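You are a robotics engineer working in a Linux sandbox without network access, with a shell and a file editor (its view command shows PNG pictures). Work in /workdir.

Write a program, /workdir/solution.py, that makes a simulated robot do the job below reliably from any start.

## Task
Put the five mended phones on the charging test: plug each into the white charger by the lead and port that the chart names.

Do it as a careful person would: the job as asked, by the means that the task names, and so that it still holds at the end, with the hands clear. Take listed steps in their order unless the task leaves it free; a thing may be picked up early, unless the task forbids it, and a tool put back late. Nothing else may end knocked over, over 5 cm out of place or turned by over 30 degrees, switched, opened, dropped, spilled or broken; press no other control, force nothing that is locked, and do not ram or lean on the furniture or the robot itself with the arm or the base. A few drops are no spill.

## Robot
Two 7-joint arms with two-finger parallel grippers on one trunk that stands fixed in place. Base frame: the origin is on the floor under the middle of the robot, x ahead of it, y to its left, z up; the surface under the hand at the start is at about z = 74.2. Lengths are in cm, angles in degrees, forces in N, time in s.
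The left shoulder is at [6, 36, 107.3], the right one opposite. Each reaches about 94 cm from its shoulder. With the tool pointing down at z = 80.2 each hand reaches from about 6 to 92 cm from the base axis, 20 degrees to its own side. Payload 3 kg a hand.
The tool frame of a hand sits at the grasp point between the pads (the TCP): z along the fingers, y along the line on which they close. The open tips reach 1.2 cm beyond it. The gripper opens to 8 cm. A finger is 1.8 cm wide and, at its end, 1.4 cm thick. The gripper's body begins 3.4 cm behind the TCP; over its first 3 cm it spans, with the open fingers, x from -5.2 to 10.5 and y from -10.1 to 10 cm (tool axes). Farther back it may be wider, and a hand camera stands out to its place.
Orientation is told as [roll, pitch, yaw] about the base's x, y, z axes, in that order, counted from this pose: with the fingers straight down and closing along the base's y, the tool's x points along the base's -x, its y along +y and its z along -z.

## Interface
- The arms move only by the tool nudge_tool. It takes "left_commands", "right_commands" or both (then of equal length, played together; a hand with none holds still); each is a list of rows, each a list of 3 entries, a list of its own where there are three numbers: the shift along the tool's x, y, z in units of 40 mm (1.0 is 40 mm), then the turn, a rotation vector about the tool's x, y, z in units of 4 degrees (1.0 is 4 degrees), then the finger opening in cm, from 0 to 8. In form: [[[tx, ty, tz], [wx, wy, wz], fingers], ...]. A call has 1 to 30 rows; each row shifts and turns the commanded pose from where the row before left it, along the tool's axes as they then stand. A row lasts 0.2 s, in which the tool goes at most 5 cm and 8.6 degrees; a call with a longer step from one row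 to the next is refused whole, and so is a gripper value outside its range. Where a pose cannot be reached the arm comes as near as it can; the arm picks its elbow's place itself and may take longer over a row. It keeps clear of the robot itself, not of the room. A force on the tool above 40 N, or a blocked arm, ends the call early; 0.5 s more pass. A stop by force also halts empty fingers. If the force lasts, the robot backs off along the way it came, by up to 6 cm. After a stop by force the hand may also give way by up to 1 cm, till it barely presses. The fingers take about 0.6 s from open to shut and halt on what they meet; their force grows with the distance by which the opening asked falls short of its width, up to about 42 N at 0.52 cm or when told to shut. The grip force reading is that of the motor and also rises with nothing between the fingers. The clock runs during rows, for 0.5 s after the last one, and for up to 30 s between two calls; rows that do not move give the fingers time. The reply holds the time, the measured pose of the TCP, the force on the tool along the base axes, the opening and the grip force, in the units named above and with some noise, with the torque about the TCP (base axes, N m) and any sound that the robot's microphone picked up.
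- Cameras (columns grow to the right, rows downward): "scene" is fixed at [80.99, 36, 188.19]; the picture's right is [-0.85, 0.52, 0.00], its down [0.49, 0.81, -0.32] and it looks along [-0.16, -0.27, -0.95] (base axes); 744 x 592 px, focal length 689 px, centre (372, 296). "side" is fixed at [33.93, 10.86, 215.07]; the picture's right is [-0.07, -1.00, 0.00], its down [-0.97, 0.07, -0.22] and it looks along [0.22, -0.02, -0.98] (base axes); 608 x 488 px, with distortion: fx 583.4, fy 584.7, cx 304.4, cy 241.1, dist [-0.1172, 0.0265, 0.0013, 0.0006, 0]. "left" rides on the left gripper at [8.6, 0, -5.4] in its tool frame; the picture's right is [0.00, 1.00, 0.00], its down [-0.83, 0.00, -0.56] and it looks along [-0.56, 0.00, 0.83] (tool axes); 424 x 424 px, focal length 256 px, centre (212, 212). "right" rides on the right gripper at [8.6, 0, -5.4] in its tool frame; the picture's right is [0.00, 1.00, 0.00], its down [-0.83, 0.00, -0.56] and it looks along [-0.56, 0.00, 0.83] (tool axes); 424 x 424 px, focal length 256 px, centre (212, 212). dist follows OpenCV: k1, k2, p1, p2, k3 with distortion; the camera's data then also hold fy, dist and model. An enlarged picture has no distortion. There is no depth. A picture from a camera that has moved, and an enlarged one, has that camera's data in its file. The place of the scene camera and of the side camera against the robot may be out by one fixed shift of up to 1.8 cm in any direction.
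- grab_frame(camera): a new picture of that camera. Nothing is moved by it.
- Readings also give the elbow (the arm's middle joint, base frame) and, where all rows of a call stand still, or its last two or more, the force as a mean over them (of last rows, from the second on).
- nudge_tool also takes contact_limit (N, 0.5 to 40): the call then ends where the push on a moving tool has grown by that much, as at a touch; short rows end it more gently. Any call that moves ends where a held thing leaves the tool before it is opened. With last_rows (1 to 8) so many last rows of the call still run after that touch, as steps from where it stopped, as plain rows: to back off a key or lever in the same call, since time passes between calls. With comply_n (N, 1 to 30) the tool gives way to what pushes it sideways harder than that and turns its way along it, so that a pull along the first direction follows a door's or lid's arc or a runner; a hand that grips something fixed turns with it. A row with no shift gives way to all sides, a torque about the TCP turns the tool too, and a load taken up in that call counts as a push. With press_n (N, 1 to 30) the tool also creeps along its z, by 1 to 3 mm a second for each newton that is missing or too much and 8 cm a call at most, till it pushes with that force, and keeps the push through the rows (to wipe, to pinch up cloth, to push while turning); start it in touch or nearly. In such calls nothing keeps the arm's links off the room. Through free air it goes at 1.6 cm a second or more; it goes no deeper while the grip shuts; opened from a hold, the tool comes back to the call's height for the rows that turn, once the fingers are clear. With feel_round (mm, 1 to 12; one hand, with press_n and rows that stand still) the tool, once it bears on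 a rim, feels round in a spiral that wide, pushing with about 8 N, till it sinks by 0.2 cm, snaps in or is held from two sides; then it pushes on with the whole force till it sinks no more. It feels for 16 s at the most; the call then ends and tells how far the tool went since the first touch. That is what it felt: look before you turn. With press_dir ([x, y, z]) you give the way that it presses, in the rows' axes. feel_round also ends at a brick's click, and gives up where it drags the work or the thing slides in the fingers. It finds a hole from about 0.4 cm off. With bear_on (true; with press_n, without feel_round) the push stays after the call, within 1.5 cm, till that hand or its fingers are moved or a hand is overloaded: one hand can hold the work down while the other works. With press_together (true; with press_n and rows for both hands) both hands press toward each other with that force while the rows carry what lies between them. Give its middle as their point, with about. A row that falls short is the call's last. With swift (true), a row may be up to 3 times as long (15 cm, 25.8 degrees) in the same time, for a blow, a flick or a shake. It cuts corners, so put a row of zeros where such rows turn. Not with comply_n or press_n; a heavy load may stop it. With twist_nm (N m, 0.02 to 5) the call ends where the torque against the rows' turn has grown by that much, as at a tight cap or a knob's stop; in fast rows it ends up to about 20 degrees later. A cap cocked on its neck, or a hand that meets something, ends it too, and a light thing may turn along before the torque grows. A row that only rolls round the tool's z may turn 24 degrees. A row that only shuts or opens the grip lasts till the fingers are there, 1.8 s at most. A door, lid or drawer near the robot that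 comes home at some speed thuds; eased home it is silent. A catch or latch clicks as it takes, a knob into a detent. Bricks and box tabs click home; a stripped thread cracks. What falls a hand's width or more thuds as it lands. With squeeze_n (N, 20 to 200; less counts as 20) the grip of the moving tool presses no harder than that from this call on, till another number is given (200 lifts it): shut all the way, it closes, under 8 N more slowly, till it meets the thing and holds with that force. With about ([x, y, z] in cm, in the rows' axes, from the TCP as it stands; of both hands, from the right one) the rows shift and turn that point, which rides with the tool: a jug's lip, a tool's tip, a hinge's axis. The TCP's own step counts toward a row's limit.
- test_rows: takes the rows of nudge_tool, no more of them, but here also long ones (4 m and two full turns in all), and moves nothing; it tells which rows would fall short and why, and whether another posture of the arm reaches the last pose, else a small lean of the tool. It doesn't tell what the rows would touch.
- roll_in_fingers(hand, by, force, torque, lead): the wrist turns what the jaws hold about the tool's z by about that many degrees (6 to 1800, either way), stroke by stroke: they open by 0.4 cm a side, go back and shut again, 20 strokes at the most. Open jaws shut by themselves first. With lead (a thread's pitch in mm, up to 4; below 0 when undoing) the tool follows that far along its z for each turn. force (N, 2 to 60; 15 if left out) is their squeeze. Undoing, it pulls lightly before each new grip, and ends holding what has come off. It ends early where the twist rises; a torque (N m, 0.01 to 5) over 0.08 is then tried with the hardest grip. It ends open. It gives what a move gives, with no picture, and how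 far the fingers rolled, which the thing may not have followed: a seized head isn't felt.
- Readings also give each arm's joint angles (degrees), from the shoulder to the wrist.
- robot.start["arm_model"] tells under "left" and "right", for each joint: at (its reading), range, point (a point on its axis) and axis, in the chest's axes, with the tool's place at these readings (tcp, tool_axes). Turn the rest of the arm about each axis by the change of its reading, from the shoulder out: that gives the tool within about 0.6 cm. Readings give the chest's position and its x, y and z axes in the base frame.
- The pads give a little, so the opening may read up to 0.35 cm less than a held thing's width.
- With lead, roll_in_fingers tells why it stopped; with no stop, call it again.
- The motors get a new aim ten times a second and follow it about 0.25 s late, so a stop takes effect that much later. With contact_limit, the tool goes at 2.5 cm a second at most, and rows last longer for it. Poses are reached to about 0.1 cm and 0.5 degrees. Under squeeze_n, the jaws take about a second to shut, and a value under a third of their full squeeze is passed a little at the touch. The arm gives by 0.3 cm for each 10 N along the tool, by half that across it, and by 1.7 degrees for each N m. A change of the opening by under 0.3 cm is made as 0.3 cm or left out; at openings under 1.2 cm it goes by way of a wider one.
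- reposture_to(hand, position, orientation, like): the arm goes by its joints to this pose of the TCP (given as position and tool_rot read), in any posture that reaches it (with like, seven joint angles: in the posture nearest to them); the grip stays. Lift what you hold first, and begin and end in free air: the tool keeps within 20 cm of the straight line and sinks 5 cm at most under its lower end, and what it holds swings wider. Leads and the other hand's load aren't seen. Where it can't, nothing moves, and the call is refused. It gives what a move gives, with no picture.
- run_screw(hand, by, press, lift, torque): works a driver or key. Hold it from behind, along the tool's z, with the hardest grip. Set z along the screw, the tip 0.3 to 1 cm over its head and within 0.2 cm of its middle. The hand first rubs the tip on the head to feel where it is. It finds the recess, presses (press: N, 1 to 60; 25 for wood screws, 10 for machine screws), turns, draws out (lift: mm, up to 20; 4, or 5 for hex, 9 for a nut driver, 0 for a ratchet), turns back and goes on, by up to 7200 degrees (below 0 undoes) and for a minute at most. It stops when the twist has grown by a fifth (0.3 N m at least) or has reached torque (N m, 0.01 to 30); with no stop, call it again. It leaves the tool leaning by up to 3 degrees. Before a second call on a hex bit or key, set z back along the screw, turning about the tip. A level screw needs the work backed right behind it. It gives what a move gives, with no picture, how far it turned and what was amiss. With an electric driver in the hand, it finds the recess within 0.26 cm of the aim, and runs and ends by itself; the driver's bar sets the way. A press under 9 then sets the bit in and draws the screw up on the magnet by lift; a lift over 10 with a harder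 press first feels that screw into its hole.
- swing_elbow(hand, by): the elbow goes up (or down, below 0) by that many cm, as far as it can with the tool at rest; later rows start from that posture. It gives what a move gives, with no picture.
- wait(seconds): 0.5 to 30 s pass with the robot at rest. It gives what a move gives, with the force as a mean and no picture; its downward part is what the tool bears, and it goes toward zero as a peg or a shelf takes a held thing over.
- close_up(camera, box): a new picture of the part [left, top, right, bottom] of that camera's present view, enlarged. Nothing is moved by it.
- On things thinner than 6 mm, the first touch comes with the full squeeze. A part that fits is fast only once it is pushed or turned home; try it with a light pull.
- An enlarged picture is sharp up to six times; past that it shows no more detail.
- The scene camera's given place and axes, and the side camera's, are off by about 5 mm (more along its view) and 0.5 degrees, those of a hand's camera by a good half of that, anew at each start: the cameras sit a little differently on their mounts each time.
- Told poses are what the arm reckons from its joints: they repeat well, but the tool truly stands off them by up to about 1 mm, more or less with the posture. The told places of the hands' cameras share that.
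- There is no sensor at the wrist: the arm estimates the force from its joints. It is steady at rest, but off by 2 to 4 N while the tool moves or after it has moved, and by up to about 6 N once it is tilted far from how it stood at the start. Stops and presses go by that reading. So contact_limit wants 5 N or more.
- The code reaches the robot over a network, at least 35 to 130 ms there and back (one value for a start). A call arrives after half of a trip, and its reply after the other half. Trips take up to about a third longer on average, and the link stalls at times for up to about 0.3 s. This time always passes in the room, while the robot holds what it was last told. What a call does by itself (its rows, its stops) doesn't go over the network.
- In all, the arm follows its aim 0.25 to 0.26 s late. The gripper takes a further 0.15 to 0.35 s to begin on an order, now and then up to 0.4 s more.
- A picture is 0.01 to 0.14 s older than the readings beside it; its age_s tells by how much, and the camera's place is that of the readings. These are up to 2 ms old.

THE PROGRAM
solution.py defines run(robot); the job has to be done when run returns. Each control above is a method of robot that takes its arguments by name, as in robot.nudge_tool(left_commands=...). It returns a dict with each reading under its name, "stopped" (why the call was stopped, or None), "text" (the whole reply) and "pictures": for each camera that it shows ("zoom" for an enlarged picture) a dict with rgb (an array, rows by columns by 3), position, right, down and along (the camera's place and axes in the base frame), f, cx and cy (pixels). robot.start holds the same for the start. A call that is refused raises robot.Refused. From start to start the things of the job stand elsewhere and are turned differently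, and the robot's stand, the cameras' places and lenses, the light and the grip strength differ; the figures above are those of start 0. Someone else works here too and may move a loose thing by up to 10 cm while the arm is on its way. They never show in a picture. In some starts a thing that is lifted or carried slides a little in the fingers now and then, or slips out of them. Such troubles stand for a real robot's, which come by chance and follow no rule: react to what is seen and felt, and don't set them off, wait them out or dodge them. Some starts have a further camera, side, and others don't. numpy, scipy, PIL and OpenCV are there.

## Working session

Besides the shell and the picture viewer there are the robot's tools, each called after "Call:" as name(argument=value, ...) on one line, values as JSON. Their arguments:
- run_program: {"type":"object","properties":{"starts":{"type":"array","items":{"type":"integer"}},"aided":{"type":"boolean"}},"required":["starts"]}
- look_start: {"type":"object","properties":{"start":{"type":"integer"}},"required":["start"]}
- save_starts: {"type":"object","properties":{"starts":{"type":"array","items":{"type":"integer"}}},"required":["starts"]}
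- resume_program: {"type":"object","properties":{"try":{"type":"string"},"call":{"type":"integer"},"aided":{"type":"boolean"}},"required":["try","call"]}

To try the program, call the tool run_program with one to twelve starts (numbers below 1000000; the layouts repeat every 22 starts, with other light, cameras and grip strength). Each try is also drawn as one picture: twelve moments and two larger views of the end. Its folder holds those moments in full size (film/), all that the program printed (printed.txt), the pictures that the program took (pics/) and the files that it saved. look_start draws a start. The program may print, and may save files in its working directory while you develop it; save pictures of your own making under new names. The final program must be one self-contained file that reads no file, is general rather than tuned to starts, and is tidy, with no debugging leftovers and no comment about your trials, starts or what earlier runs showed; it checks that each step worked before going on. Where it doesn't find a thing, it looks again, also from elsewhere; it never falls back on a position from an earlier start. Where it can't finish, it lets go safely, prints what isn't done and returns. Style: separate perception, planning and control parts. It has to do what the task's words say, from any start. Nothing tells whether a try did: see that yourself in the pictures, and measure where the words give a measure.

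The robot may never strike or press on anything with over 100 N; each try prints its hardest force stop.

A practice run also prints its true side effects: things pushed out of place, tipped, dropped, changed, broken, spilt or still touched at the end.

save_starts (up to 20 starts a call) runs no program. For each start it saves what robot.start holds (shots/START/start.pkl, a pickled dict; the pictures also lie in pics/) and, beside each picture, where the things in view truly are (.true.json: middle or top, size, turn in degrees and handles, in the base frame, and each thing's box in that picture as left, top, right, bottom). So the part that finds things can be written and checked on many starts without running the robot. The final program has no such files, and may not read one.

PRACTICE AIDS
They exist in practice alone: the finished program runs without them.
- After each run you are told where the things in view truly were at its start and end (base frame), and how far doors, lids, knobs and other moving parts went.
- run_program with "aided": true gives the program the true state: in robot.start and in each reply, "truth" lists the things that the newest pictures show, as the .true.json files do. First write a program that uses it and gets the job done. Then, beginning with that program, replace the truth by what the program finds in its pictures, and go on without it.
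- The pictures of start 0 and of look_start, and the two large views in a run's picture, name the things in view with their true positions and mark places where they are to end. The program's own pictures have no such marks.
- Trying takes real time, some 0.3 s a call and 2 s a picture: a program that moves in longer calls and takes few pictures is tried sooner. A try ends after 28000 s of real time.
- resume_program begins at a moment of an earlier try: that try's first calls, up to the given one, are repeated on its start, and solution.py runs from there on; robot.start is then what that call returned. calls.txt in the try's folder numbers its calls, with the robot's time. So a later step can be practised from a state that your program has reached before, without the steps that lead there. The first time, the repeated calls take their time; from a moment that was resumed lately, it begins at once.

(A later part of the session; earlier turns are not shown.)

```bash
cd /workdir && cat src/g_control.py | sed -n 330,600p
```

```text
        near = step.lead.port(kind, self.station)
        inward = -1 if self.station.local(near)[1] > 0 else 1

        def stage(port):
            return seated_grasp(kind, port, heading).moved(-STAGE)

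        def attempt(side):
            self.carry(step, stage(near).moved(*side))
            beside, port = self.eyes.close(near, 3.0), near
            self.carry(step, stage(near).moved(-2, up=3))
            from_above = self.eyes.held(kind)
            for _ in range(2):
                self.carry(step, stage(port))
                before, (port, score) = port, fit_port([self.eyes.close(port, 2.2), beside], kind, near, heading)
                if abs(self.station.local(port)[1] - self.station.local(before)[1]) < 0.2:
                    break
            self.port_missed = score < 0.6
            if self.port_missed:
                raise Trouble("the port does not show")
            return port, [from_above, self.eyes.held(kind)]

        return first_that_works(attempt, [(2, 6.5 * inward, 4), (2, 3.5 * inward, 7), (0, -6 * inward, 4)])

    def find_hold(self, kind, views, least_fit):
        """How the plug sits in the fingers; None if it can't be made out or is too far askew."""
        level, (ahead, up) = tool_axes(GRASP_PITCH, 0.0), hold_of(kind)
        middle, (pitch, roll), score = fit_held_plug(views, kind, np.array([ahead, 0, up]) @ level, level)
        usable = score > least_fit and -16 < pitch < 20 and abs(roll) < 22
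        return Hold(kind, middle, GRASP_PITCH + pitch, roll) if usable else None

    def measure(self, step, least_fit):
        """See the port and the held plug; gives the port and the pose that seats the plug."""
        port, views = self.find_port(step)
        hold = self.find_hold(step.kind, views, least_fit)
        if hold is None:
            raise Trouble("the plug sits badly in the fingers")
        return port, hold.pointing(port, self.station.heading).moved(step.kind.metal, up=0.03)

    def sight(self, kind, port):
        """The place of a port as it shows from just before it, over the held plug; None if it is hidden."""
        seen, score = fit_port([self.eyes.close(port, 2.0)], kind, port, self.station.heading)
        return seen if score > 0.6 and np.linalg.norm(seen - port) < 0.45 else None

    def seat(self, kind, seated, aims):
        """Push the plug straight at the port, and at places just round it; gives whether it got in."""
        arms, overrun = self.arms, 1.2
        arms.heard.discard("snap")
        for left, up in aims:
            aim = seated.moved(0, left, up)
            arms.go(aim.moved(-kind.metal - 0.5), stride=0.5)
            depth = kind.metal + overrun - arms.push(aim.moved(overrun), kind.push)
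            if "snap" not in arms.heard and 0.15 < depth < 0.33:
                depth += 1.5 - arms.push(arms.pose().moved(1.5), kind.push + 3)
            if "snap" in arms.heard or depth >= 0.33:
                return True
            arms.go(arms.pose().moved(-max(depth, 0) - 0.5), stride=0.3)
        return False

    def straighten(self, kind):
        """Turn the hand about the tip of a plug that is in the mouth of its port, till the plug lies level."""
        hold = self.find_hold(kind, [self.eyes.held(kind)], 0.75)
        if hold:
            start, heading = self.arms.pose(), self.station.heading
            self.arms.ease_to(hold.pointing(hold.tip(start), heading), 0.1, 12)

    def drive_home(self, force):
        """Push a plug that is in its port on, till it goes no farther."""
        for _ in range(4):
            if self.arms.push(self.arms.pose().moved(1.5), force) > 1.4:
                return

    def sticks(self, kind, port):
        """Whether a plug that has not snapped is in its port: its phone then follows it, and is pushed back."""
        self.arms.go(self.arms.pose().moved(-STANDOFF), stride=0.3)
        hidden = self.sight(kind, port) is None
        if hidden:
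            self.drive_home(kind.push)
        return hidden

    def insert(self, step, aims, least_fit):
        """One go at the port; gives the port's place if the plug is in it."""
        arms, kind = self.arms, step.kind
        port, seated = self.measure(step, least_fit)
        near = seated.moved(-STANDOFF)
        arms.go(arms.pose().moved(up=1.0), near.moved(up=1.0), near, stride=1.0)
        seen = self.sight(kind, port)
        if seen is not None:
            port, seated = seen, seated.shifted(seen - port)
        if self.seat(kind, seated, aims):
            if "snap" not in arms.heard:
                self.straighten(kind)
            self.drive_home(kind.push)
            if kind is SMALL and self.station.local(port)[0] > 0.4:
                port = lift(self.station.place(-0.2, self.station.local(port)[1]), port[2])
                self.station.phones[step.lead.phone].front = port[:2]
            if "snap" in arms.heard or self.sticks(kind, port):
                return port
        self.check_hold(step)
        arms.go(near, near.moved(-2.0, up=2), stride=0.5)
        return None

    def plug_in(self, step):
        for aims, least_fit in zip(self.AIMS, (0.3, 0.88, 0.88)):
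            port = self.insert(step, aims, least_fit)
            if port is not None:
                step.lead.plugged[step.kind] = port
                self.release(3.0)
                if "snap" not in self.arms.heard:
                    self.check_plug(step.lead, step.kind, -np.inf)
                return
        raise Trouble("the plug does not go in")

    def push_home(self, lead, plug):
        """Grasp a plug that stands out of its port and push it the rest of the way."""
        arms, kind = self.arms, plug.kind
        grasp = plug_grasp(kind, lift(plug.xy, lead.plugged[kind][2]), self.station.heading)
        arms.use(self.reach.best_hand(grasp, arms.hand))
        arms.fingers[arms.hand] = kind.width + 0.65
        arms.travel(grasp.moved(up=3))
        arms.go(grasp, stride=0.4, contact_limit=8)
        if abs(arms.grip(0.0) - kind.width) < 0.3:
            self.straighten(kind)
            self.drive_home(kind.push + 3)
        else:
            del lead.plugged[kind]
        self.release(3.0)

    def inspect(self, lead, kind):
        """The plug at a port and how far it stands out, seen from the side; or None."""
        port, heading = lead.plugged[kind], self.station.heading
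        middle = port - lift(heading_vector(heading), 0) * kind.length / 2
        hand = self.reach.best_hand(seated_grasp(kind, port, heading), self.arms.hand)
        side = -1 if hand == "left" else 1
        self.arms.use(hand)
        self.arms.fingers[hand] = 4.0
        for turn, pitch, ahead in ((90, -5, 2), (60, -15, 2), (30, -15, 1), (0, -15, 0), (0, -15, -3)):
            pose = Pose(middle, pitch, heading + side * turn).moved(ahead, up=11)
            if self.reach.margin(hand, pose) > 1:
                self.arms.travel(pose)
                seen = find_gap(self.eyes.close(middle, 5.0), self.station, lead, kind)
                if seen:
                    return seen
        return None

    def check_plug(self, lead, kind, allowed):
        """Look at a plug in its port, and push it home if it stands out too far; gives whether all was well."""
        seen = self.inspect(lead, kind)
        if seen is None:
            del lead.plugged[kind]
        elif seen[1] > allowed:
            self.push_home(lead, seen[0])
        return seen is not None and seen[1] <= allowed

    def check_plugs(self, kind):
        leads = [lead for lead in self.leads if kind in lead.plugged]
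        leads.sort(key=lambda lead: -self.station.local(lead.plugged[kind])[1])
        return all([self.check_plug(lead, kind, self.LOOSE) for lead in leads])

    # The order of the work

    def carry_out(self, step):
        try:
            self.take(step)
            if self.is_on_edge(step):
                step = self.planner.unkinking(step) or step
            self.haul(step)
            if step.goal:
                self.lay_down(step.goal)
            else:
                self.plug_in(step)
        except Trouble:
            slipped = bool(self.trail) and self.arms.reading("opening") < 0.05
            self.planner.note(step, badly_placed=not slipped)
            raise
        self.planner.note(step, badly_placed=False)

    def let_go(self):
        """Take whatever is still held back the way it came, put it down, and lift the hand."""
        arms = self.arms
        if self.trail and arms.reading("opening") > 0.05:
            place = self.trail[0]
            for pose in reversed(self.trail[1:]):
                if not any(arms.ease_to(pose, 0.9, self.SNAG) for _ in range(2)):
                    place = arms.pose().at(place.position[2])
                    break
            arms.ease_to(place.moved(up=1.0), 0.7, self.SNAG)
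            self.lay_down(place)
        elif self.trail or arms.pose().position[2] < TRAVEL_Z - 1:
            self.release(0.9)
        if arms.pose().position[2] < TRAVEL_Z:
            arms.play(arms.rows([arms.pose().at(TRAVEL_Z)], 1.0))

    def loose_ends(self):
        return [(lead, kind) for kind in KINDS for lead in self.leads if kind not in lead.plugged]

    def work(self):
        """Gives whether all ten plugs were seen to be home at the end."""
        for hand in HANDS:
            self.calibrate(hand)
        self.station = self.find_phones()
        self.reach.wall = self.station.place(0.0, LEFT_WALL)[1]
        self.leads = self.read_orders()
        charger_checked, idle = False, 0
        for _ in range(self.ROUNDS):
            loose = self.loose_ends()
            try:
                if "pop" in self.arms.heard:
                    self.arms.heard.remove("pop")
                    for kind in KINDS:
                        self.check_plugs(kind)
                    continue
                if self.port_missed:
                    self.port_missed = False
                    self.station.phones = self.find_phones().phones
                if not loose:
                    if self.check_plugs(SMALL) and self.check_plugs(LARGE):
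                        return True
                    continue
                step = self.next_step(loose[0][1])
                idle = 0 if step else idle + 1
                if step and step.kind is SMALL and not step.goal and not charger_checked:
                    charger_checked = True
                    if not self.check_plugs(LARGE):
                        continue
                if step:
                    self.carry_out(step)
                elif idle == 2:
                    break
            except Trouble as trouble:
                print(f"Trying again: {trouble}")
                self.let_go()
        return False


def run(robot):
    job = Job(robot)
    try:
        done = job.work()
    except (Trouble, robot.Refused) as trouble:
        print(f"Stopped: {trouble}")
        done = False
        job.let_go()
    try:
        job.arms.rest()
    except Trouble as trouble:
        print(f"The hand did not get to its rest: {trouble}")
    if done:
        print("All five phones are plugged in as the chart says.")
    for lead, kind in job.loose_ends():
        print(f"Not done: the {kind.name} plug of the lead for phone {lead.phone + 1} from the left.")
    if not done and not job.loose_ends():
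        print("Not done: the plugs were not all seen to be home.")
```

```bash
cd /workdir && cat dev/tr.sh; cat dev/see.py; cat dev/wrap.py; dev/tr.sh 041_start83 | head -120
```

```text
#!/bin/bash
# tr.sh RUN : steps and troubles only
grep -E "STEP|TROUBLE|   \. |PUSH_HOME|CRASH|swing|!ERR|!true|held .*score 0\.[0-7]" /workdir/runs/$1/log.txt | sed -E "s/^\[([0-9]+) [0-9]+s\]/\1/; s/stopped in row [0-9]+ \((left|right) hand\): //g; s/pitch\/turn\/head/pth/; s/, /,/g; s/ cpu[0-9.]+//; s/the commanded pose.*//; s/'//g; s/\.0([] ,)])/\1/g; s/ (goal None|way \[\]|cord 0 )/ /g; s/\|(0\.9[0-9]|1\.00)\)/)/g; s/contact_limit/cl/; s/(STEP \w)\w+ (\w)\w+ (\w)\w+/\1\U\2\E\3/; s/([0-9]\.[0-9])[0-9]/\1/g; s/a move was stopped: //; s/the force on the tool changed by as much as was asked/contact/" | awk -v a=${2:-0} -v b=${3:-99999} '$1>=a && $1<=b' | cut -c1-${W:-170}
import sys
exec(open('/workdir/dev/lib.py').read())
run=sys.argv[1]; cols=int(sys.argv[2]); w=int(sys.argv[3]); ims=[]
for n in sys.argv[4:]:
    d=dump(run,int(n))
    for v in d['views']:
        i=bgr(v.rgb); i=cv2.resize(i,(w,int(w*i.shape[0]/i.shape[1])),interpolation=cv2.INTER_AREA); cv2.putText(i,n,(5,20),0,.6,(0,255,255),2); ims.append(i)
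sheet(ims,cols,w)


# ---- dev wrapper
import pickle as _pk, time as _tm, traceback as _tb
_LOG=open('log.txt','w'); _N=[0]; _T={}; _JOB=[None]; _CALL=[0]; _ELB=[99]
_NAMES={'green':131,'red':1,'yellow':49,'blue':-137}
def _nm(c):
    c=chroma(c)
    return 'white' if abs(c)<.2 else min(_NAMES,key=lambda n:abs(wrap(np.degrees(np.angle(c))-_NAMES[n])))
def _log(*a):
    j=_JOB[0]; _LOG.write(f"[{_CALL[0]} {j.arms.state['t'] if j else 0:.0f}s] "+' '.join(str(np.round(x,2).tolist()) if isinstance(x,(np.ndarray,np.floating,float)) else str(x) for x in a)+'\n'); _LOG.flush()
def _pack(v):
    k=max(float(v.rgb.max()),1e-3)
    return dict(png=cv2.imencode('.png',np.round(np.clip(v.rgb/k,0,1)*255).astype(np.uint8),[cv2.IMWRITE_PNG_COMPRESSION,1])[1],k=k,position=v.position,axes=v.axes,focal=v.focal,centre=v.centre)
def _dump(tag,views,**k):
    _N[0]+=1; j=_JOB[0]
    st=j.station and dict(origin=j.station.origin,heading=j.station.heading,phones=[(p.front,p.colour) for p in j.station.phones])
    _pk.dump(dict(k,views=[_pack(v) for v in views],truth=dict(_T),station=st,hand=j.arms.hand,state={a:b for a,b in j.arms.state.items() if a not in('pictures','truth')},call=_CALL[0],
        leads=[(l.colour,l.phone,l.socket,{q.name:p for q,p in l.plugged.items()}) for l in j.leads]),open(f'd{_N[0]:03d}_{tag}.pkl','wb'))
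    return f'd{_N[0]:03d}'
def _true(name,kind,near=0):
    for n,t in _T.items():
        if name in n and 'plug' in n and ('large' in n)==(kind is LARGE) and t['_call']>=_CALL[0]-1:
            h=t['yaw']+90
            if near is not None and abs(wrap(h-near))>100: h+=180
            return np.array(t['centre'])-lift(kind.metal/2*heading_vector(h),0),h,t['tilt']
class _Robot:
    def __init__(s,r): s.r=r; s.start=r.start; s.Refused=r.Refused
    def __getattr__(s,n):
        f=getattr(s.r,n)
        def g(**k):
            r=f(**k); _CALL[0]+=1
            for t in r.get('truth') or []: _T[t['name']]=dict(t,_call=_CALL[0])
            if _JOB[0] and 'left_elbow' in r: _ELB[0]=min(_ELB[0],_JOB[0].reach.wall-r['left_elbow'][1]) if _JOB[0].station else 99
            if n=='nudge_tool':
                h=_JOB[0].arms.hand
                ex=[l[:230] for l in r['text'].split('\n') if not l.startswith(('left_','right_','t:','chest')) and 'joints allow' not in l and l.strip() and not l.startswith(('stops so far','hardest press'))]
                ex=[l.replace('the commanded pose is now the measured one','').replace("the commanded pose now lies on the row's line, as far along as the tool got",'').replace('the force on the tool changed by as much as was asked','contact').replace('it sank and bears again, or is held from two sides','sank').replace('tool went since the first touch','went') for l in ex]
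                if k.get('contact_limit')==7 and len(ex)==1 and 'contact' in ex[0]: ex=[]
                o={a:b for a,b in k.items() if 'commands' not in a and a!='press_dir'}
                if k.get('contact_limit',0)>15: ex=[l for l in ex if 'contact' not in l and l!='heard: snap']
                if ex: _log('   .',h[0],o,r[h+'_position'],r[h+'_tool_rot'],'F',r[h+'_force'],r[h+'_opening'],ex)
            return r
        return g
_T0=Tinted.__init__
def _ti(s,view,colour): _T0(s,view,colour); s.name=_nm(colour); s.colour=colour
Tinted.__init__=_ti
_S0=Scene.__init__
def _sc(s,view,station,leads):
    t=_tm.process_time(); _S0(s,view,station,leads)
    o=[]
    for l in leads:
        for k in KINDS:
            if k in l.plugged: continue
            p=s.plugs.get((l,k)); tr=[t for n,t in _T.items() if _nm(l.colour) in n and 'plug' in n and ('large' in n)==(k is LARGE) and t['_call']>=_CALL[0]-10]
            e=''
            if p and tr:
                d=np.linalg.norm(p.ahead(k.metal/2)-tr[0]['centre'][:2]); a=abs(wrap(2*(p.heading-tr[0]['yaw']-90)))/2
                if d>.7 or a>10: e=f' !ERR {d:.1f} {a:.0f}'
            if not p and tr: e=f" !true {station.local(tr[0]['centre']).round(1)} z{tr[0]['centre'][2]} t{tr[0]['tilt']}"
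            o.append(f"{_nm(l.colour)[0]}{k.name[0].upper()}"+(f"({station.local(p.xy)[0]:.0f},{station.local(p.xy)[1]:.0f},{p.heading:.0f}|{p.score:.2f})" if p else '(-)')+e)
    _log('SCENE',_dump('scene',[view]),' '.join(o),f'cpu{_tm.process_time()-t:.1f}')
Scene.__init__=_sc
_C0=Job.carry_out; _STEP=[None]
def _co(s,step):
    _STEP[0]=step
    _log('STEP',_nm(step.lead.colour),step.kind.name,step.hand,'cost',float(step.cost),'cord',step.by_cord,'at',s.station.local(step.xy),'pitch/turn/head',step.grip.pitch,step.grip.turn,round(wrap(step.heading)),'goal',step.goal and (s.station.local(step.goal.position).round(1).tolist(),round(wrap(step.goal.yaw-step.grip.turn))),'way',[(s.station.local(p.position).round().tolist(),round(wrap(p.yaw-step.grip.turn))) for p in step.way])
    try: _C0(s,step)
    except Trouble as e: _log('TROUBLE',e); raise
Job.carry_out=_co
_A0=Job.aim
def _aim(s,step):
    c0=s.eyes.close; V=[]
    s.eyes.close=lambda *a:(V.append(c0(*a)),V[-1])[1]
    try: g=_A0(s,step)
    finally:
        del s.eyes.close
        if V: d=_dump('aim',V,colour=step.lead.colour,kind=step.kind.name,xy=step.xy,heading=step.heading,by_cord=step.by_cord)
    t=_true(_nm(step.lead.colour),step.kind,step.heading)
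    if t and not step.by_cord:
        t=(t[0],t[1],t[2]); q=step.grip.pose(t[0][:2],t[1]); _log('  aim',d,'err',((g.position-q.position)@tool_axes(0,t[1]+180))[:2],round(wrap(g.yaw-t[1])),'z',t[0][2],'tilt',t[2])
    else: _log('  aim',d)
    return g
Job.aim=_aim
_D0=Arms.sink
def _td(s,pose):
    r=_D0(s,pose)
    if abs(r)>.06: _log('  sink',float(r))
    return r
Arms.sink=_td
_TO=Planner.unkinking
def _to(s,step):
    r=_TO(s,step); _log('STEP UNKINK',r and (s.station.local(r.goal.position).round(1).tolist(),round(wrap(r.goal.yaw-r.grip.turn)),round(float(r.cost-step.cost),1))); return r
Planner.unkinking=_to
_RP=Arms.reposture
def _rp(s,target,onward):
    p=s.pose(); want=s.reach.best_posture(s.hand,s.reading('joint angles'),[target,*onward]); r=_RP(s,target,onward); q=np.array(s.reading('joint angles')); t=s.foresee(list(onward))
    ex=[l[:150] for l in s.state['text'].split('\n') if 'leant' in l or 'heard' in l]; st=float(s.reach.strain(s.hand,t)[0])
    if not r or np.linalg.norm(p.position-target.position)<.1 or np.abs(q-want).max()>8 or st>3 or ex or s.state['stopped']: _log('  swing',r,s.hand,target.position.round(),round(target.yaw),q.round(),'off',round(np.abs(q-want).max()),'strain',st,'room',float(s.reach.wall_room(s.hand,t)[0]),ex,s.state['stopped'] or '')
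    return r
Arms.reposture=_rp
_G0=Arms.grip
def _gr(s,o):
    r=_G0(s,o)
    if o==0 and s.pose().position[2]<90: _log('  grip',r,s.reading('grip_force'))
    return r
Arms.grip=_gr
_P0=fit_port
def fit_port(views,kind,near,heading):
    r=_P0(views,kind,near,heading); _log('  port',_dump('port',views,kind=kind.name,near=near,heading=heading),r[0],'moved' if len(views)>1 else 'sight',r[0]-near,'score',round(float(r[1]),2)); return r
_H0=fit_held_plug
def fit_held_plug(views,kind,usual,level):
    r=_H0(views,kind,usual,level); st=_STEP[0]; t=_true(_nm(st.lead.colour),kind); p=_JOB[0].arms.pose()
    _log('  held',_dump('held',views,colour=st.lead.colour,kind=kind.name),((r[0]-usual)@level.T)[::2],'up',r[1][0],'roll',r[1][1],'score',float(r[2]),*(('true',(t[0]-p.position-p.axes@usual)[::2],'up',t[2]-90) if t else ())); return r
_F0=find_gap
def find_gap(view,station,lead,kind):
    r=_F0(view,station,lead,kind); t=_true(_nm(lead.colour),kind)
    _log('  gap',_dump('gap',[view],colour=lead.colour,kind=kind.name),_nm(lead.colour),kind.name,r and (round(float(r[1]),2),round(r[0].score,2)),*(('true',t[0]+[kind.length/2,0,0],'port',lead.plugged[kind]) if t else ())); return r
_J0=Job.__init__
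def _ji(s,robot): _J0(s,robot); _JOB[0]=s
Job.__init__=_ji
_R0=Job.read_orders
def _ro(s):
    s.leads=_R0(s); _log('ORDERS',s.station.origin,s.station.heading,s.station.local([p.front for p in s.station.phones])[:,0],[(_nm(l.colour),int(l.phone),s.station.local(l.socket).round(1).tolist()) for l in s.leads],'cam',[((s.eyes.places[h]-CAMERA_PLACE)@CAMERA_AXES.T).round(2).tolist() for h in HANDS]); return s.leads
Job.read_orders=_ro
_S1=Job.seat
_PU=Arms.push; _PS=[]
def _pu(s,target,force):
    r=_PU(s,target,force); _PS.append(f"{r:.2f}"+'s'*('snap' in s.heard)+'~'*(not s.state['stopped'])); return r
Arms.push=_pu
_DH=Job.drive_home
def _dh(s,force):
    _PS.clear(); _DH(s,force); _log('  home',' '.join(_PS),s.arms.pose().position)
Job.drive_home=_dh
def _se(s,kind,seated,aims):
    _PS.clear(); r=_S1(s,kind,seated,aims); _log('  seat',r,'off',s.arms.pose().position-seated.position,'pushes',' '.join(_PS)); return r
Job.seat=_se
_SK=Job.sticks
def _sk(s,kind,port):
    r=_SK(s,kind,port); _log('STEP STICKS',r); return r
Job.sticks=_sk
_L0=Job.let_go
_TR=[0]
def _lg(s):
    _L0(s); _TR[0]+=1
    if _TR[0]==6: _log('DEV ABORT'); raise Trouble('dev abort')
Job.let_go=_lg
_PH=Job.push_home
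def _ph(s,lead,plug): _log('PUSH_HOME',_nm(lead.colour),plug.kind.name); _STEP[0]=Step(0,lead,*[None]*5); _PH(s,lead,plug)
Job.push_home=_ph
Job.ROUNDS=30
_run0=run
def run(robot):
    t=_tm.time()
    try: _run0(_Robot(robot))
    except Exception:
        _log('CRASH',_tb.format_exc()); print(_tb.format_exc()[-700:])
    _log('END real',round(_tm.time()-t),'cpu',round(_tm.process_time()),'elbow',round(_ELB[0],1))
43 STEP yLl cost 16.2 at [16.3,-0.4] pth -15 180 101 goal ([21.2,0],0) way [([37,-15],97),([39,-2],52)]
51    . l {cl: 8.0} [64.4,13.8,86.7] [0.2,-15.3,-77.2] F [0,-1,-0.8] 0 [the held thing left the tool; ]
51 TROUBLE the held thing left the tool; 
67 STEP yLr cost 23.1 at [22.1,-0.6] pth -15 0 122 goal ([21.8,4.5],0) way [([38,-11],97),([39,3],52)]
101 SCENE d005 gL(13,15,-64) gS(9,16,-62) rL(24,16,-113) rS(20,14,-115) yL(21,4,3) yS(36,-14,-77) wL(18,-18,83) wS(15,-19,98|0.8) bL(16,-13,87|0.7) bS(15,-16,109|0.5) !ER
101 STEP yLl cost 9.9 at [21.4,4.3] pth -15 0 3  way [([28,-4],73),([25,9],33)]
142 SCENE d010 gL(13,15,-64) gS(9,17,-62) rL(24,16,-113) rS(20,14,-115) yS(28,-8,-100) wL(18,-18,83) wS(15,-19,98|0.8) bL(-) !true [ 15.6 -12. ] z74.6 t90 bS(16,-13,113|0
154 SCENE d011 gL(13,15,-64) gS(9,17,-66) rL(24,16,-115) rS(20,14,-115) yS(28,-8,-101) wL(18,-18,83) wS(15,-18,99|0.8) bL(16,-13,85|0.6) bS(15,-15,111|0.5) !ERR 3 1
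154 STEP rLl cost 27.2 at [23.7,15.7] pth -15 0 -115  way [([23,15],-91),([24,2],-56)]
196 SCENE d016 gL(13,16,-21|0.8) gS(-) !true [12.4 17.8] z74.5 t90 rS(21,16,31) yS(28,-8,-101) wL(18,-18,83) wS(15,-19,98|0.8) bL(16,-12,87|0.7) bS(-) !true [ 16.3 -12.3]
196 STEP bLl cost 31.5 at [15.7,-12.4] pth -15 180 87 goal ([15.2,25.5],0) way [([35,12],80),([33,26],40)]
202 TROUBLE the fingers do not hold the lead properly: 2.1 cm
219 SCENE d018 gL(13,16,-22|0.8) gS(-) !true [12.4 17.8] z74.5 t90 rS(21,16,32) yS(28,-8,-101) wL(18,-18,83) wS(14,-18,90|0.6) bL(16,-13,101|0.5) !ERR 1.4 21 bS(15,-13,69
219 STEP gLl cost 43.8 cord 3 at [17.4,17.7] pth 0 0 -11 goal ([20.7,24],0) way [([37,12],93),([38,26],43)]
225 TROUBLE something lies under the fingers
242 SCENE d020 gL(12,16,-20|0.8) gS(-) !true [12.4 17.9] z74.5 t90 rS(21,16,32) yS(28,-8,-101) wL(18,-18,83) wS(14,-18,94|0.6) !ERR 1 5 bL(16,-13,103|0.5) !ERR 1.4 23 bS(
242 STEP wLr cost 50.7 at [17.5,-18.2] pth -15 0 83  way [([23,-12],85),([22,1],25)]
249 TROUBLE something lies under the fingers
267 SCENE d022 gL(12,16,-20|0.8) gS(-) !true [12.4 17.9] z74.5 t90 rS(21,16,32) yS(28,-8,-101) wL(18,-18,83) wS(13,-19,83) bL(15,-12,81) bS(-) !true [ 17.1 -12.6] z74.6 t
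267 STEP wLl cost 52.5 cord 10 at [19.3,-30.3] pth -15 180 79 goal ([27.4,25.5],0) 
295 SCENE d024 gL(12,17,-11) gS(13,19,9) rS(21,16,26) yS(28,-8,-102) wL(17,20,-45) wS(19,8,-77) bL(16,-1,44) bS(-) !true [17.8 -0.2] z74.6 t85
295 STEP bLl cost 19.8 cord 2 at [19.3,-4.0] pth -15 180 43 goal ([19.4,-10.5],0) way [([27,-28],128),([35,-18],78)]
326 SCENE d026 gL(12,17,-5|0.8) gS(13,19,11|0.8) rS(20,15,37) yS(28,-7,-108|0.6) !ERR 1 6 wL(17,20,-47) wS(19,8,-62) bL(16,-11,2|0.7) !ERR 0.5 21 bS(-) !true [ 15.6 -10.4
326 STEP wLl cost 28.7 at [16.9,20.3] pth -15 0 -47  way [([34,-1],18),([21,3],-12)]
369 SCENE d031 gL(12,17,-6|0.8) gS(13,19,11|0.8) rS(20,15,37) yS(28,-7,-107|0.6) !ERR 1.1 5 wS(36,-8,-145) bL(16,-11,2|0.7) !ERR 0.5 21 bS(-) !true [ 15.6 -10.4] z75.4 t9
369 STEP bLl cost 33.6 at [15.9,-10.8] pth -15 0 2  way [([27,-19],20),([15,-14],45)]
375 TROUBLE something lies under the fingers
392 SCENE d033 gL(12,17,-5|0.8) gS(-) !true [12.6 18.9] z74.5 t90 rS(20,15,37) yS(28,-7,-107|0.5) !ERR 1.1 5 wS(36,-8,-145) bL(16,-11,5|0.6) !ERR 0.6 25 bS(-) !true [ 15.
392 STEP bLl cost 49.7 cord 7 at [25.0,-12.2] pth -15 0 9 goal ([25,-15],0) 
418 SCENE d035 gL(12,17,-5|0.8) gS(-) !true [12.6 18.9] z74.5 t90 rS(20,15,37) yS(28,-8,-102) wS(36,-8,-145) bL(17,-10,52) bS(15,-15,-3)
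418 STEP bLl cost 29.5 at [16.9,-9.7] pth -15 0 52  way [([27,-19],20),([15,-14],45)]
459 SCENE d040 gL(12,17,-5|0.8) gS(-) !true [12.6 19. ] z74.5 t90 rS(20,15,37) yS(28,-8,-103) wS(36,-8,-148) bS(23,-11,-106)
459 STEP gLl cost 57.0 at [12.2,17.4] pth -15 0 -5  way [([34,4],32),([23,11],2)]
465 TROUBLE something lies under the fingers
```

```bash
cd /workdir && export OMP_NUM_THREADS=1 && python dev/see.py 041_start83 2 800 1 16 24 40 && ls v | head; cat dev/lib.py; cat dev/crop.py
```

```text
a.png
b.png
m0.png
m12.png
m18.png
m6.png
new.txt
o0.png
o1.png
old.txt
import glob,pickle,sys,time
exec(''.join(open(f).read() for f in sorted(glob.glob('/workdir/'+__import__('os').environ.get('SRC','src')+'/[a-z]_*.py'))))
def load(path):
    d=pickle.load(open(path,'rb'))
    whole=View.of(d['full']); tiles=[View.of(t) for t in d['tiles']]
    v=View.joined(whole,tiles) if len(tiles)>1 else tiles[0]
    d['whole']=whole; d['T']={t['name']:t for t in d['truth'] or []}
    return v,d
S17=[23,25,27,30,34,39,41,42]
def bgr(rgb,flip=True):
    a=np.clip(rgb*255,0,255).astype(np.uint8)
    if a.ndim==2: a=np.dstack([a]*3)
    a=a[...,::-1]
    return np.ascontiguousarray(a[::-1,::-1] if flip else a)
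def sheet(ims,cols,w,path='/workdir/v/t.png'):
    ims=[cv2.resize(i,(w,int(w*i.shape[0]/i.shape[1])),interpolation=cv2.INTER_AREA) for i in ims]
    h=max(i.shape[0] for i in ims); ims=[np.pad(i,((0,h-i.shape[0]),(0,0),(0,0))) for i in ims]
    ims+=[ims[0]*0]*(-len(ims)%cols)
    cv2.imwrite(path,np.vstack([np.hstack(ims[i:i+cols]) for i in range(0,len(ims),cols)]))
def unpack(p):
    rgb=cv2.imdecode(p['png'],cv2.IMREAD_COLOR).astype(np.float32)/255*p['k']
    return View(rgb,p['position'],p['axes'],p['focal'],p['centre'])
def dump(run,n):
    f=glob.glob(f'/workdir/runs/{run}/d{n:03d}_*.pkl')[0]
    d=pickle.load(open(f,'rb')); d['views']=[unpack(p) for p in d['views']]; d['view']=d['views'][0]
    s=d['station']
    if s: d['station']=Station(s['origin'],s['heading'],[Phone(*p) for p in s['phones']])
    d['leads']=[Lead(c,p,s,{(LARGE if k=='large' else SMALL):v for k,v in pl.items()}) for c,p,s,pl in d['leads']]
    if 'kind' in d: d['kind']=LARGE if d['kind']=='large' else SMALL
    return d
_NAMES={'green':131,'red':1,'yellow':49,'blue':-137}
def nm(c):
    c=chroma(c)
    return 'white' if abs(c)<.2 else min(_NAMES,key=lambda n:abs(wrap(np.degrees(np.angle(c))-_NAMES[n])))
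def scene_of(run,n):
    import os
    f=f'/workdir/runs/{run}/c{n:03d}.pkl'
    if not os.path.exists(f):
        d=dump(run,n); sc=Scene(d['view'],d['station'],d['leads'])
        ix={l:i for i,l in enumerate(d['leads'])}
        K=lambda D:{(ix[l],k.name):v for (l,k),v in D.items()}
        pickle.dump(({k:(p.xy,p.heading,p.score,p.on_edge) for k,p in K(sc.plugs).items()},K(sc.cords),K(sc.hidden),{ix[l]:v for l,v in sc.clutter.items()}),open(f,'wb'))
    d=pickle.load(open(glob.glob(f'/workdir/runs/{run}/d{n:03d}_*.pkl')[0],'rb')); s=d['station']
    d['station']=Station(s['origin'],s['heading'],[Phone(*p) for p in s['phones']])
    L=d['leads']=[Lead(c,p,s,{(LARGE if k=='large' else SMALL):v for k,v in pl.items()}) for c,p,s,pl in d['leads']]
    a,b,c,e=pickle.load(open(f,'rb')); kk={'large':LARGE,'small':SMALL}; sc=Scene.__new__(Scene)
    U=lambda D:{(L[i],kk[k]):v for (i,k),v in D.items()}
    sc.plugs={k:Plug(k[1],*v) for k,v in U(a).items()}; sc.cords=U(b); sc.hidden=U(c); sc.clutter={L[i]:v for i,v in e.items()}
    return sc,d
def scenes(pattern):
    return [(f.split('/')[-2],int(f.split('/')[-1][1:4])) for f in sorted(glob.glob(f'/workdir/runs/{pattern}/d*_scene.pkl'))]
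exec(open('/workdir/dev/lib.py').read())
# crop.py run out aside half n n n : plan-view crops of scene dumps
run=sys.argv[1]; o,a,h=map(float,sys.argv[2:5]); ims=[]
for n in sys.argv[5:]:
    d=dump(run,int(n)); st=d['station']; c=st.place(o,a)
    pl=Plan(d['view'],MAT_Z+.5,c-h,c+h,400/(2*h)); i=bgr(pl.rgb); cv2.putText(i,n,(5,20),0,.6,(0,255,255),2); ims.append(i)
sheet(ims,4,400)
```

```bash
cd /workdir && cat src/d_leads.py
```

```text
class Tinted:
    """A view in which one lead stands out.

    level is higher on the lead than beside it; solid tells whether a pixel could be the lead.
    """

    def __init__(self, view, colour):
        self.view = view
        wanted = chroma(colour)
        self.white = abs(wanted) < 0.2
        if self.white:
            least = view.smooth.min(axis=-1)
            self.level = 6 * np.log(view.smooth.max(axis=-1) + 0.04)
            self.solid = (ramp(least / np.percentile(least[::4, ::4], 93), 0.5, 0.72)
                          * ramp(np.abs(view.colour), 0.22, 0.14))
        else:
            turned = view.colour / np.complex64(wanted)
            share = np.maximum(turned.real - 0.8 * np.abs(turned.imag), 0)
            self.level, self.solid = 3.5 * share, ramp(share, 0.3, 0.55)

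    def read(self, image, points):
        return sample(image, self.view.pixels(points))

    def step(self, inside, outside):
        """How clearly, from -1 to 1, the lead is at the first points and not at the second."""
        rise = np.tanh(self.read(self.level, inside) - self.read(self.level, outside))
        return np.minimum(rise, self.read(self.solid, inside))

    def ridge(self, xy, heading, z):
        """How clearly a cord runs through those places with those headings."""
        aside = heading_vector(heading + 90)
        left, right = (np.maximum(*(self.step(lift(xy + 0.06 * way, z), lift(xy + gap * way, z))
                                    for gap in (0.26, 0.4))) for way in (aside, -aside))
        return np.minimum(2 * np.minimum(left, right), (left + right) / 2)


@dataclass
class Plug:
    """A plug as it lies: the middle of its body, where it points, and how well it was seen."""
    kind: PlugKind
    xy: np.ndarray
    heading: float
    score: float
    on_edge: bool = False

    def ahead(self, distance):
        return self.xy + distance * heading_vector(self.heading)

    @property
    def tail(self):
        return self.ahead(-self.kind.length / 2 - STRAIN_RELIEF)


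def plug_outline(kind, gap):
    """Pairs of points just inside and outside of a plug's body, as (ahead, left)."""
    long, wide = kind.length / 2, kind.width / 2
    pairs = [((long - gap, 0), (long + kind.metal + 0.25, 0))] * 2
    for side in (-1, 1):
        pairs += [((a, side * (wide - gap)), (a, side * (wide + gap)))
                  for a in np.linspace(0.25 - long, long - 0.25, 6)]
        pairs += [((gap - long, side * c), (-gap - long, side * max(c, 0.38)))
                  for c in wide - np.array([0.22, 0.18, 0.14])]
        pairs += [((long - gap, side * (wide - 0.16)), (long + gap, side * (wide - 0.08)))]
    return np.array(pairs).transpose(1, 0, 2)


def plug_match(tinted, kind, poses, foot, gap):
    """How well a level plug with its underside at foot fits at each pose (x, y, heading)."""
    xy, heading, top = poses[:, :2], poses[:, 2], foot + kind.height
    inside, outside = (placed(points, xy, heading) for points in plug_outline(kind, gap))
    flank = np.sum((outside - inside) * (tinted.view.position[:2] - inside), axis=-1) > 0
    edge = np.maximum(*(tinted.step(lift(inside, rim), lift(outside, rim)).mean(axis=1)
                        for rim in (top - 0.05, np.where(flank, foot + 0.15, top - 0.05))))
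    face = grid(span(0.35, 0.175) * kind.length, span(0.25, 0.25) * kind.width)
    filled = tinted.read(tinted.solid, lift(placed(face, xy, heading), top)).mean(axis=1)
    behind = placed(np.array([[-kind.length / 2 - a, 0] for a in (0.7, 1.0, 1.3)]), xy, heading)
    cord = tinted.ridge(behind, heading[:, None], foot + kind.height / 2).mean(axis=1)
    return 0.85 * edge + 0.15 * cord - (1 - filled)


def fit_plug(tinted, kind, xy, foot, reach=0.4, heading=0.0, turn=180.0):
    """The plug of that kind that fits best near a place and a heading."""
    def match(gap):
        return lambda poses: plug_match(tinted, kind, poses, foot, gap)

    pixel = np.linalg.norm(lift(xy, foot) - tinted.view.position) / tinted.view.focal
    rough, _ = climb(match(0.2), [*xy, heading], [[(reach, 0.27), (reach, 0.27), (turn, 12)]])
    pose, score = climb(match(np.clip(2 * pixel, 0.07, 0.1)), rough,
                        [[(0.24, 0.06), (0.24, 0.06), (8, 4)], [(0.06, 0.02), (0.06, 0.02), (3, 1)]])
    return Plug(kind, pose[:2], wrap(pose[2]), score)


def fit_loose_plug(tinted, kind, xy, heading):
    """The plug that fits best on the table near a place and a heading, flat or on its edge.

    Two cords side by side are as wide as a plug on its edge, but they go on beyond its nose.
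    """
    flat, *others = (fit_plug(tinted, shape, xy, MAT_Z, 0.8, heading, 12) for shape in kind.shapes)
    fits = [flat]
    for narrow in others:
        onward = trace_cord(tinted, narrow.ahead(kind.length / 2), narrow.heading, 3.0)
        doubt = 0.1 + 0.1 * np.sum(onward[2:, 3] > 0.25)
        fits.append(replace(narrow, kind=kind, score=narrow.score - doubt, on_edge=True))
    return max(fits, key=lambda plug: plug.score)


def trace_cord(tinted, start, heading, length=CORD_LENGTH):
    """Follow a cord from one end; gives rows of (x, y, heading, clearness), CORD_STEP apart."""
    z = MAT_Z + CORD_THICKNESS / 2
    turns = np.array([0, -4, 4, -9, 9, -16, 16, -26, 26])
    first = placed(grid(np.zeros(1), span(0.5, 0.1)), start, np.float64(heading))
    paths = np.column_stack([first, np.full(len(first), heading), np.ones(len(first))])[:, None]
    scores = -2 * np.abs(span(0.5, 0.1))
    best, best_score = paths[len(paths) // 2], 0.0
    while len(paths) and paths.shape[1] * CORD_STEP < length:
        headings = paths[:, -1, 2, None] + turns
        places = paths[:, -1, None, :2] + CORD_STEP * heading_vector(headings)
        clear = tinted.ridge(places, headings, z) * tinted.view.shows(lift(places, z))
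        totals = (scores[:, None] + np.maximum(clear, 0) - 0.25 - (turns / 32) ** 2).ravel()
        steps = np.dstack([places, headings, clear]).reshape(-1, 4)
        order = np.argsort(-totals)
        _, distinct = np.unique(np.round(steps[order, :3] / (0.12, 0.12, 8)), axis=0, return_index=True)
        order = order[np.sort(distinct)[:150]]
        paths = np.concatenate([paths[order // len(turns)], steps[order, None]], axis=1)
        alive = paths[:, -6:, 3].max(axis=1) > 0.3
        paths, scores = paths[alive], totals[order][alive]
        if len(paths) and scores[0] > best_score:
            best, best_score = paths[0], scores[0]
    return best


def fit_cord(tinted, xy, heading):
    """The place and heading of the cord that passes near a place, and how clear it is."""
    def clearness(shifts):
        headings = heading + shifts[:, 1]
        middles = xy + shifts[:, :1] * heading_vector(heading + 90)
        line = placed(grid(span(0.9, 0.3), np.zeros(1)), middles, headings)
        return tinted.ridge(line, headings[:, None], MAT_Z + CORD_THICKNESS / 2).mean(axis=1)

    (aside, turn), score = climb(clearness, np.zeros(2), [[(0.9, 0.05), (24, 3)]])
    return xy + aside * heading_vector(heading + 90), heading + turn, score


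def plug_candidates(plan, tinted, free):
    """Places of a plan where something as thick and as short as a plug has the lead's colour."""
    level, solid = (tinted.read(image, lift(plan.xy, plan.z)) for image in (tinted.level, tinted.solid))
    thick = cv2.morphologyEx(level, cv2.MORPH_OPEN, disc(0.5 * plan.scale))
    long = np.max([cv2.morphologyEx(thick, cv2.MORPH_OPEN, stroke(5 * plan.scale, heading))
                   for heading in np.arange(0, 180, 22.5)], axis=0)
    bump = blur(np.tanh(thick - long) * solid * free, 0.4 * plan.scale)
    peaks = np.argwhere((bump > 0.12) & (bump == cv2.dilate(bump, disc(1.2 * plan.scale))))
    peaks = peaks[np.argsort(-bump[peaks[:, 0], peaks[:, 1]])[:10]]
    return plan.places(peaks[:, ::-1])


def find_plugs(plan, tinted, free, kinds):
    """The loose plugs of one lead, at most one of each of those kinds."""
    options = {kind: [(0.82, None)] for kind in kinds}
    for xy, kind in product(plug_candidates(plan, tinted, free), kinds):
        rough = max((fit_plug(tinted, shape, xy, MAT_Z, 0.8) for shape in kind.shapes), key=lambda plug: plug.score)
        if rough.score > 0.5 and plan.read(np.float32(free), rough.xy) > 0:
            ways = [fit_loose_plug(tinted, kind, rough.xy, rough.heading + turn) for turn in (0, 180)]
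            for way in ways:
                if way.score > max(0.5, *(other.score - 0.2 for other in ways)):
                    cord = trace_cord(tinted, way.tail, way.heading + 180, 6.0)
                    options[kind].append((way.score + 0.04 * np.sum(cord[1:11, 3] > 0.25), way))

    def merit(choice):
        places = [plug.xy for _, plug in choice if plug]
        apart = all(np.linalg.norm(a - b) > 1.3 for a, b in combinations(places, 2))
        return apart * sum(worth for worth, _ in choice)

    return {plug.kind: plug for _, plug in max(product(*options.values()), key=merit) if plug}


@dataclass(eq=False)
class Lead:
    """A row of the chart; plugged holds the port that each end has been put into."""
    colour: np.ndarray
    phone: int
    socket: np.ndarray
    plugged: dict = field(default_factory=dict)

    def port(self, kind, station):
        if kind in self.plugged:
            return self.plugged[kind]
        return self.socket if kind is LARGE else lift(station.phones[self.phone].front, SMALL.port_z)

    def curl(self, station):
        """1 if the cord has to turn left on its way from the charger to the phone, and -1 if right."""
        return -1 if station.local(self.port(SMALL, station))[1] > station.local(self.socket)[1] + 1 else 1

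    def anchor(self, kind, station):
        """Where the cord leaves an end that is plugged in."""
        return self.plugged[kind] - lift((kind.length + STRAIN_RELIEF) * heading_vector(station.heading), 0)


def match_chart(rows, station, glyphs, sockets):
    """Give each row of the chart its phone, by colour, and its port, by the printed number."""
    unlike = np.array([[abs(chroma(row[0]) - chroma(phone.colour)) for phone in station.phones] for row in rows])
    alike = np.array([[row[2] @ sign for sign in glyphs] for row in rows])
    order, phones = optimize.linear_sum_assignment(unlike)
    _, ports = optimize.linear_sum_assignment(-alike)
    if unlike[order, phones].max() > 0.17 or np.sort(alike[order, ports])[1] < 0.8:
        raise Trouble("the chart does not match the phones and the charger")
    return [Lead(row[1], phone, sockets[port]) for row, phone, port in zip(rows, phones, ports)]


def fixed_boxes(station, leads):
    """The rack, the charger, its feet and the plugs in their ports, as (far, near, right, left, top)."""
    boxes = [(far, near, -half, half, top) for (far, near, half), top in
             ((RACK, PHONE_TOP), (CHARGER, CHARGER_TOP), (CHARGER_FEET, MAT_Z + 0.5))]
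    for lead in leads:
        for kind, port in lead.plugged.items():
            out, aside = station.local(port)
            boxes.append((out, out + kind.length + STRAIN_RELIEF, aside - 0.8, aside + 0.8, port[2] + 0.4))
    return boxes


def open_ground(plan, station, leads):
    """Where a plan shows the table itself, and not what is fixed on it or the shut fingers."""
    view, points = plan.view, lift(plan.xy, plan.z)
    free = plan.seen.copy()
    for box in fixed_boxes(station, leads):
        for z in np.linspace(plan.z, CHARGER_TOP, 5) if box[-1] == CHARGER_TOP else box[-1:]:
            free &= station.gaps(box, view.at_height(points, z))[..., 0] > 0.45
    rays = (points - view.position) @ view.axes.T @ CAMERA_AXES
    _, y, z = np.moveaxis(CAMERA_PLACE + rays * (0.9 - CAMERA_PLACE[0]) / np.minimum(rays[..., :1], -1e-3), -1, 0)
    return free & ((z > 1.3) | (np.abs(y) > 2.1 - 0.4 * z))


class Scene:
    """How the leads lie.

    plugs, cords and hidden are kept by (lead, kind) for the loose ends. A cord has rows of
    (x, y, heading toward the plug, clearness, length to the plug), and hidden has such rows
    for where it does not show. clutter has the points of each lead.
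    """

    def __init__(self, view, station, leads):
        corners = station.place(np.array([50, 50, -10, -10]), np.array([-42, 48, -42, 48]))
        plan = Plan(view, MAT_Z + 0.5, corners.min(axis=0), corners.max(axis=0), 10)
        free = open_ground(plan, station, leads)
        self.plugs, self.cords, self.hidden, self.clutter = {}, {}, {}, {}
        for lead in leads:
            self.add(lead, Tinted(view, lead.colour), plan, free, station)

    def add(self, lead, tinted, plan, free, station):
        z = MAT_Z + CORD_THICKNESS / 2
        loose = [kind for kind in KINDS if kind not in lead.plugged]
        plugs = find_plugs(plan, tinted, free, loose) if loose else {}
        traces = {kind: trace_cord(tinted, plug.tail, plug.heading + 180) for kind, plug in plugs.items()}
        for kind in lead.plugged:
            start = tinted.view.at_height(lead.anchor(kind, station), z)
            traces[kind] = trace_cord(tinted, start[:2], station.heading + 180)
        for kind in loose:
            if kind in plugs:
                self.plugs[lead, kind] = plugs[kind]
                rows = traces[kind]
                cord = np.column_stack([rows + (0, 0, 180, 0), CORD_STEP * np.arange(len(rows))])
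            else:
                rows = traces.get(other_end(kind), np.empty((0, 4)))
                cord = np.column_stack([rows, CORD_LENGTH - CORD_STEP * np.arange(len(rows))])
            fine = np.linspace(cord[:-1], cord[1:], 5, endpoint=False).reshape(-1, 5)
            self.cords[lead, kind] = cord
            self.hidden[lead, kind] = fine[tinted.read(tinted.solid, lift(fine, z)) < 0.3] if len(fine) else fine
        points = [np.empty((0, 2))]
        for rows in traces.values():
            points += list(placed(grid(span(0.17, 0.17), span(0.15, 0.15)), rows[:, :2], rows[:, 2]))
        for kind, plug in plugs.items():
            body = grid(np.arange(-kind.length / 2, kind.length / 2 + kind.metal, 0.2), span(kind.width / 2, 0.2))
            points.append(placed(body, plug.xy, plug.heading))
        if not tinted.white:
            xy = plan.xy[::2, ::2]
            mask = (tinted.read(tinted.solid, lift(xy, plan.z)) > 0.9) & free[::2, ::2]
            points += [xy[blob[:, 1], blob[:, 0]] for blob in blobs(mask, 12)]
        self.clutter[lead] = np.vstack(points)

    def others(self, lead, among=None):
        """The points of all leads but this one."""
        points = [self.clutter[other] for other in among or self.clutter if other is not lead]
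        return np.vstack([np.empty((0, 2)), *points])

    def bend(self, lead, kind):
        """How far the middle of a cord turns left on its way to the small plug; 0 if that doesn't show."""
        cord = self.cords[lead, kind]
        middle = cord[np.abs(cord[:, 4] - CORD_LENGTH / 2) < 5]
        if len(middle) < 14:
            return 0.0
        near, far = middle[np.argsort(middle[:, 4])[[0, -1]], 2]
        return far - near if kind is LARGE else near - far

    def kink(self, lead, kind):
        """How far from its plug the near half of a cord bends most sharply."""
        cord = self.cords[lead, kind]
        near = cord[cord[:, 4] < CORD_LENGTH / 2 - 2]
        return near[3 + np.argmax(np.abs(near[6:, 2] - near[:-6, 2])), 4] if len(near) > 6 else 0.0

    def burden(self, lead, kind):
        """About how many unfinished leads lie on this one; those near its plug count most."""
        hidden = self.hidden[lead, kind]
        unfinished = [other for other in self.clutter if len(other.plugged) < len(KINDS)]
        covered = hidden[distances(hidden[:, :2], self.others(lead, unfinished)) < 0.4]
        return min(ramp(covered[:, 4], 28, 14).sum() / 4, 3)
```

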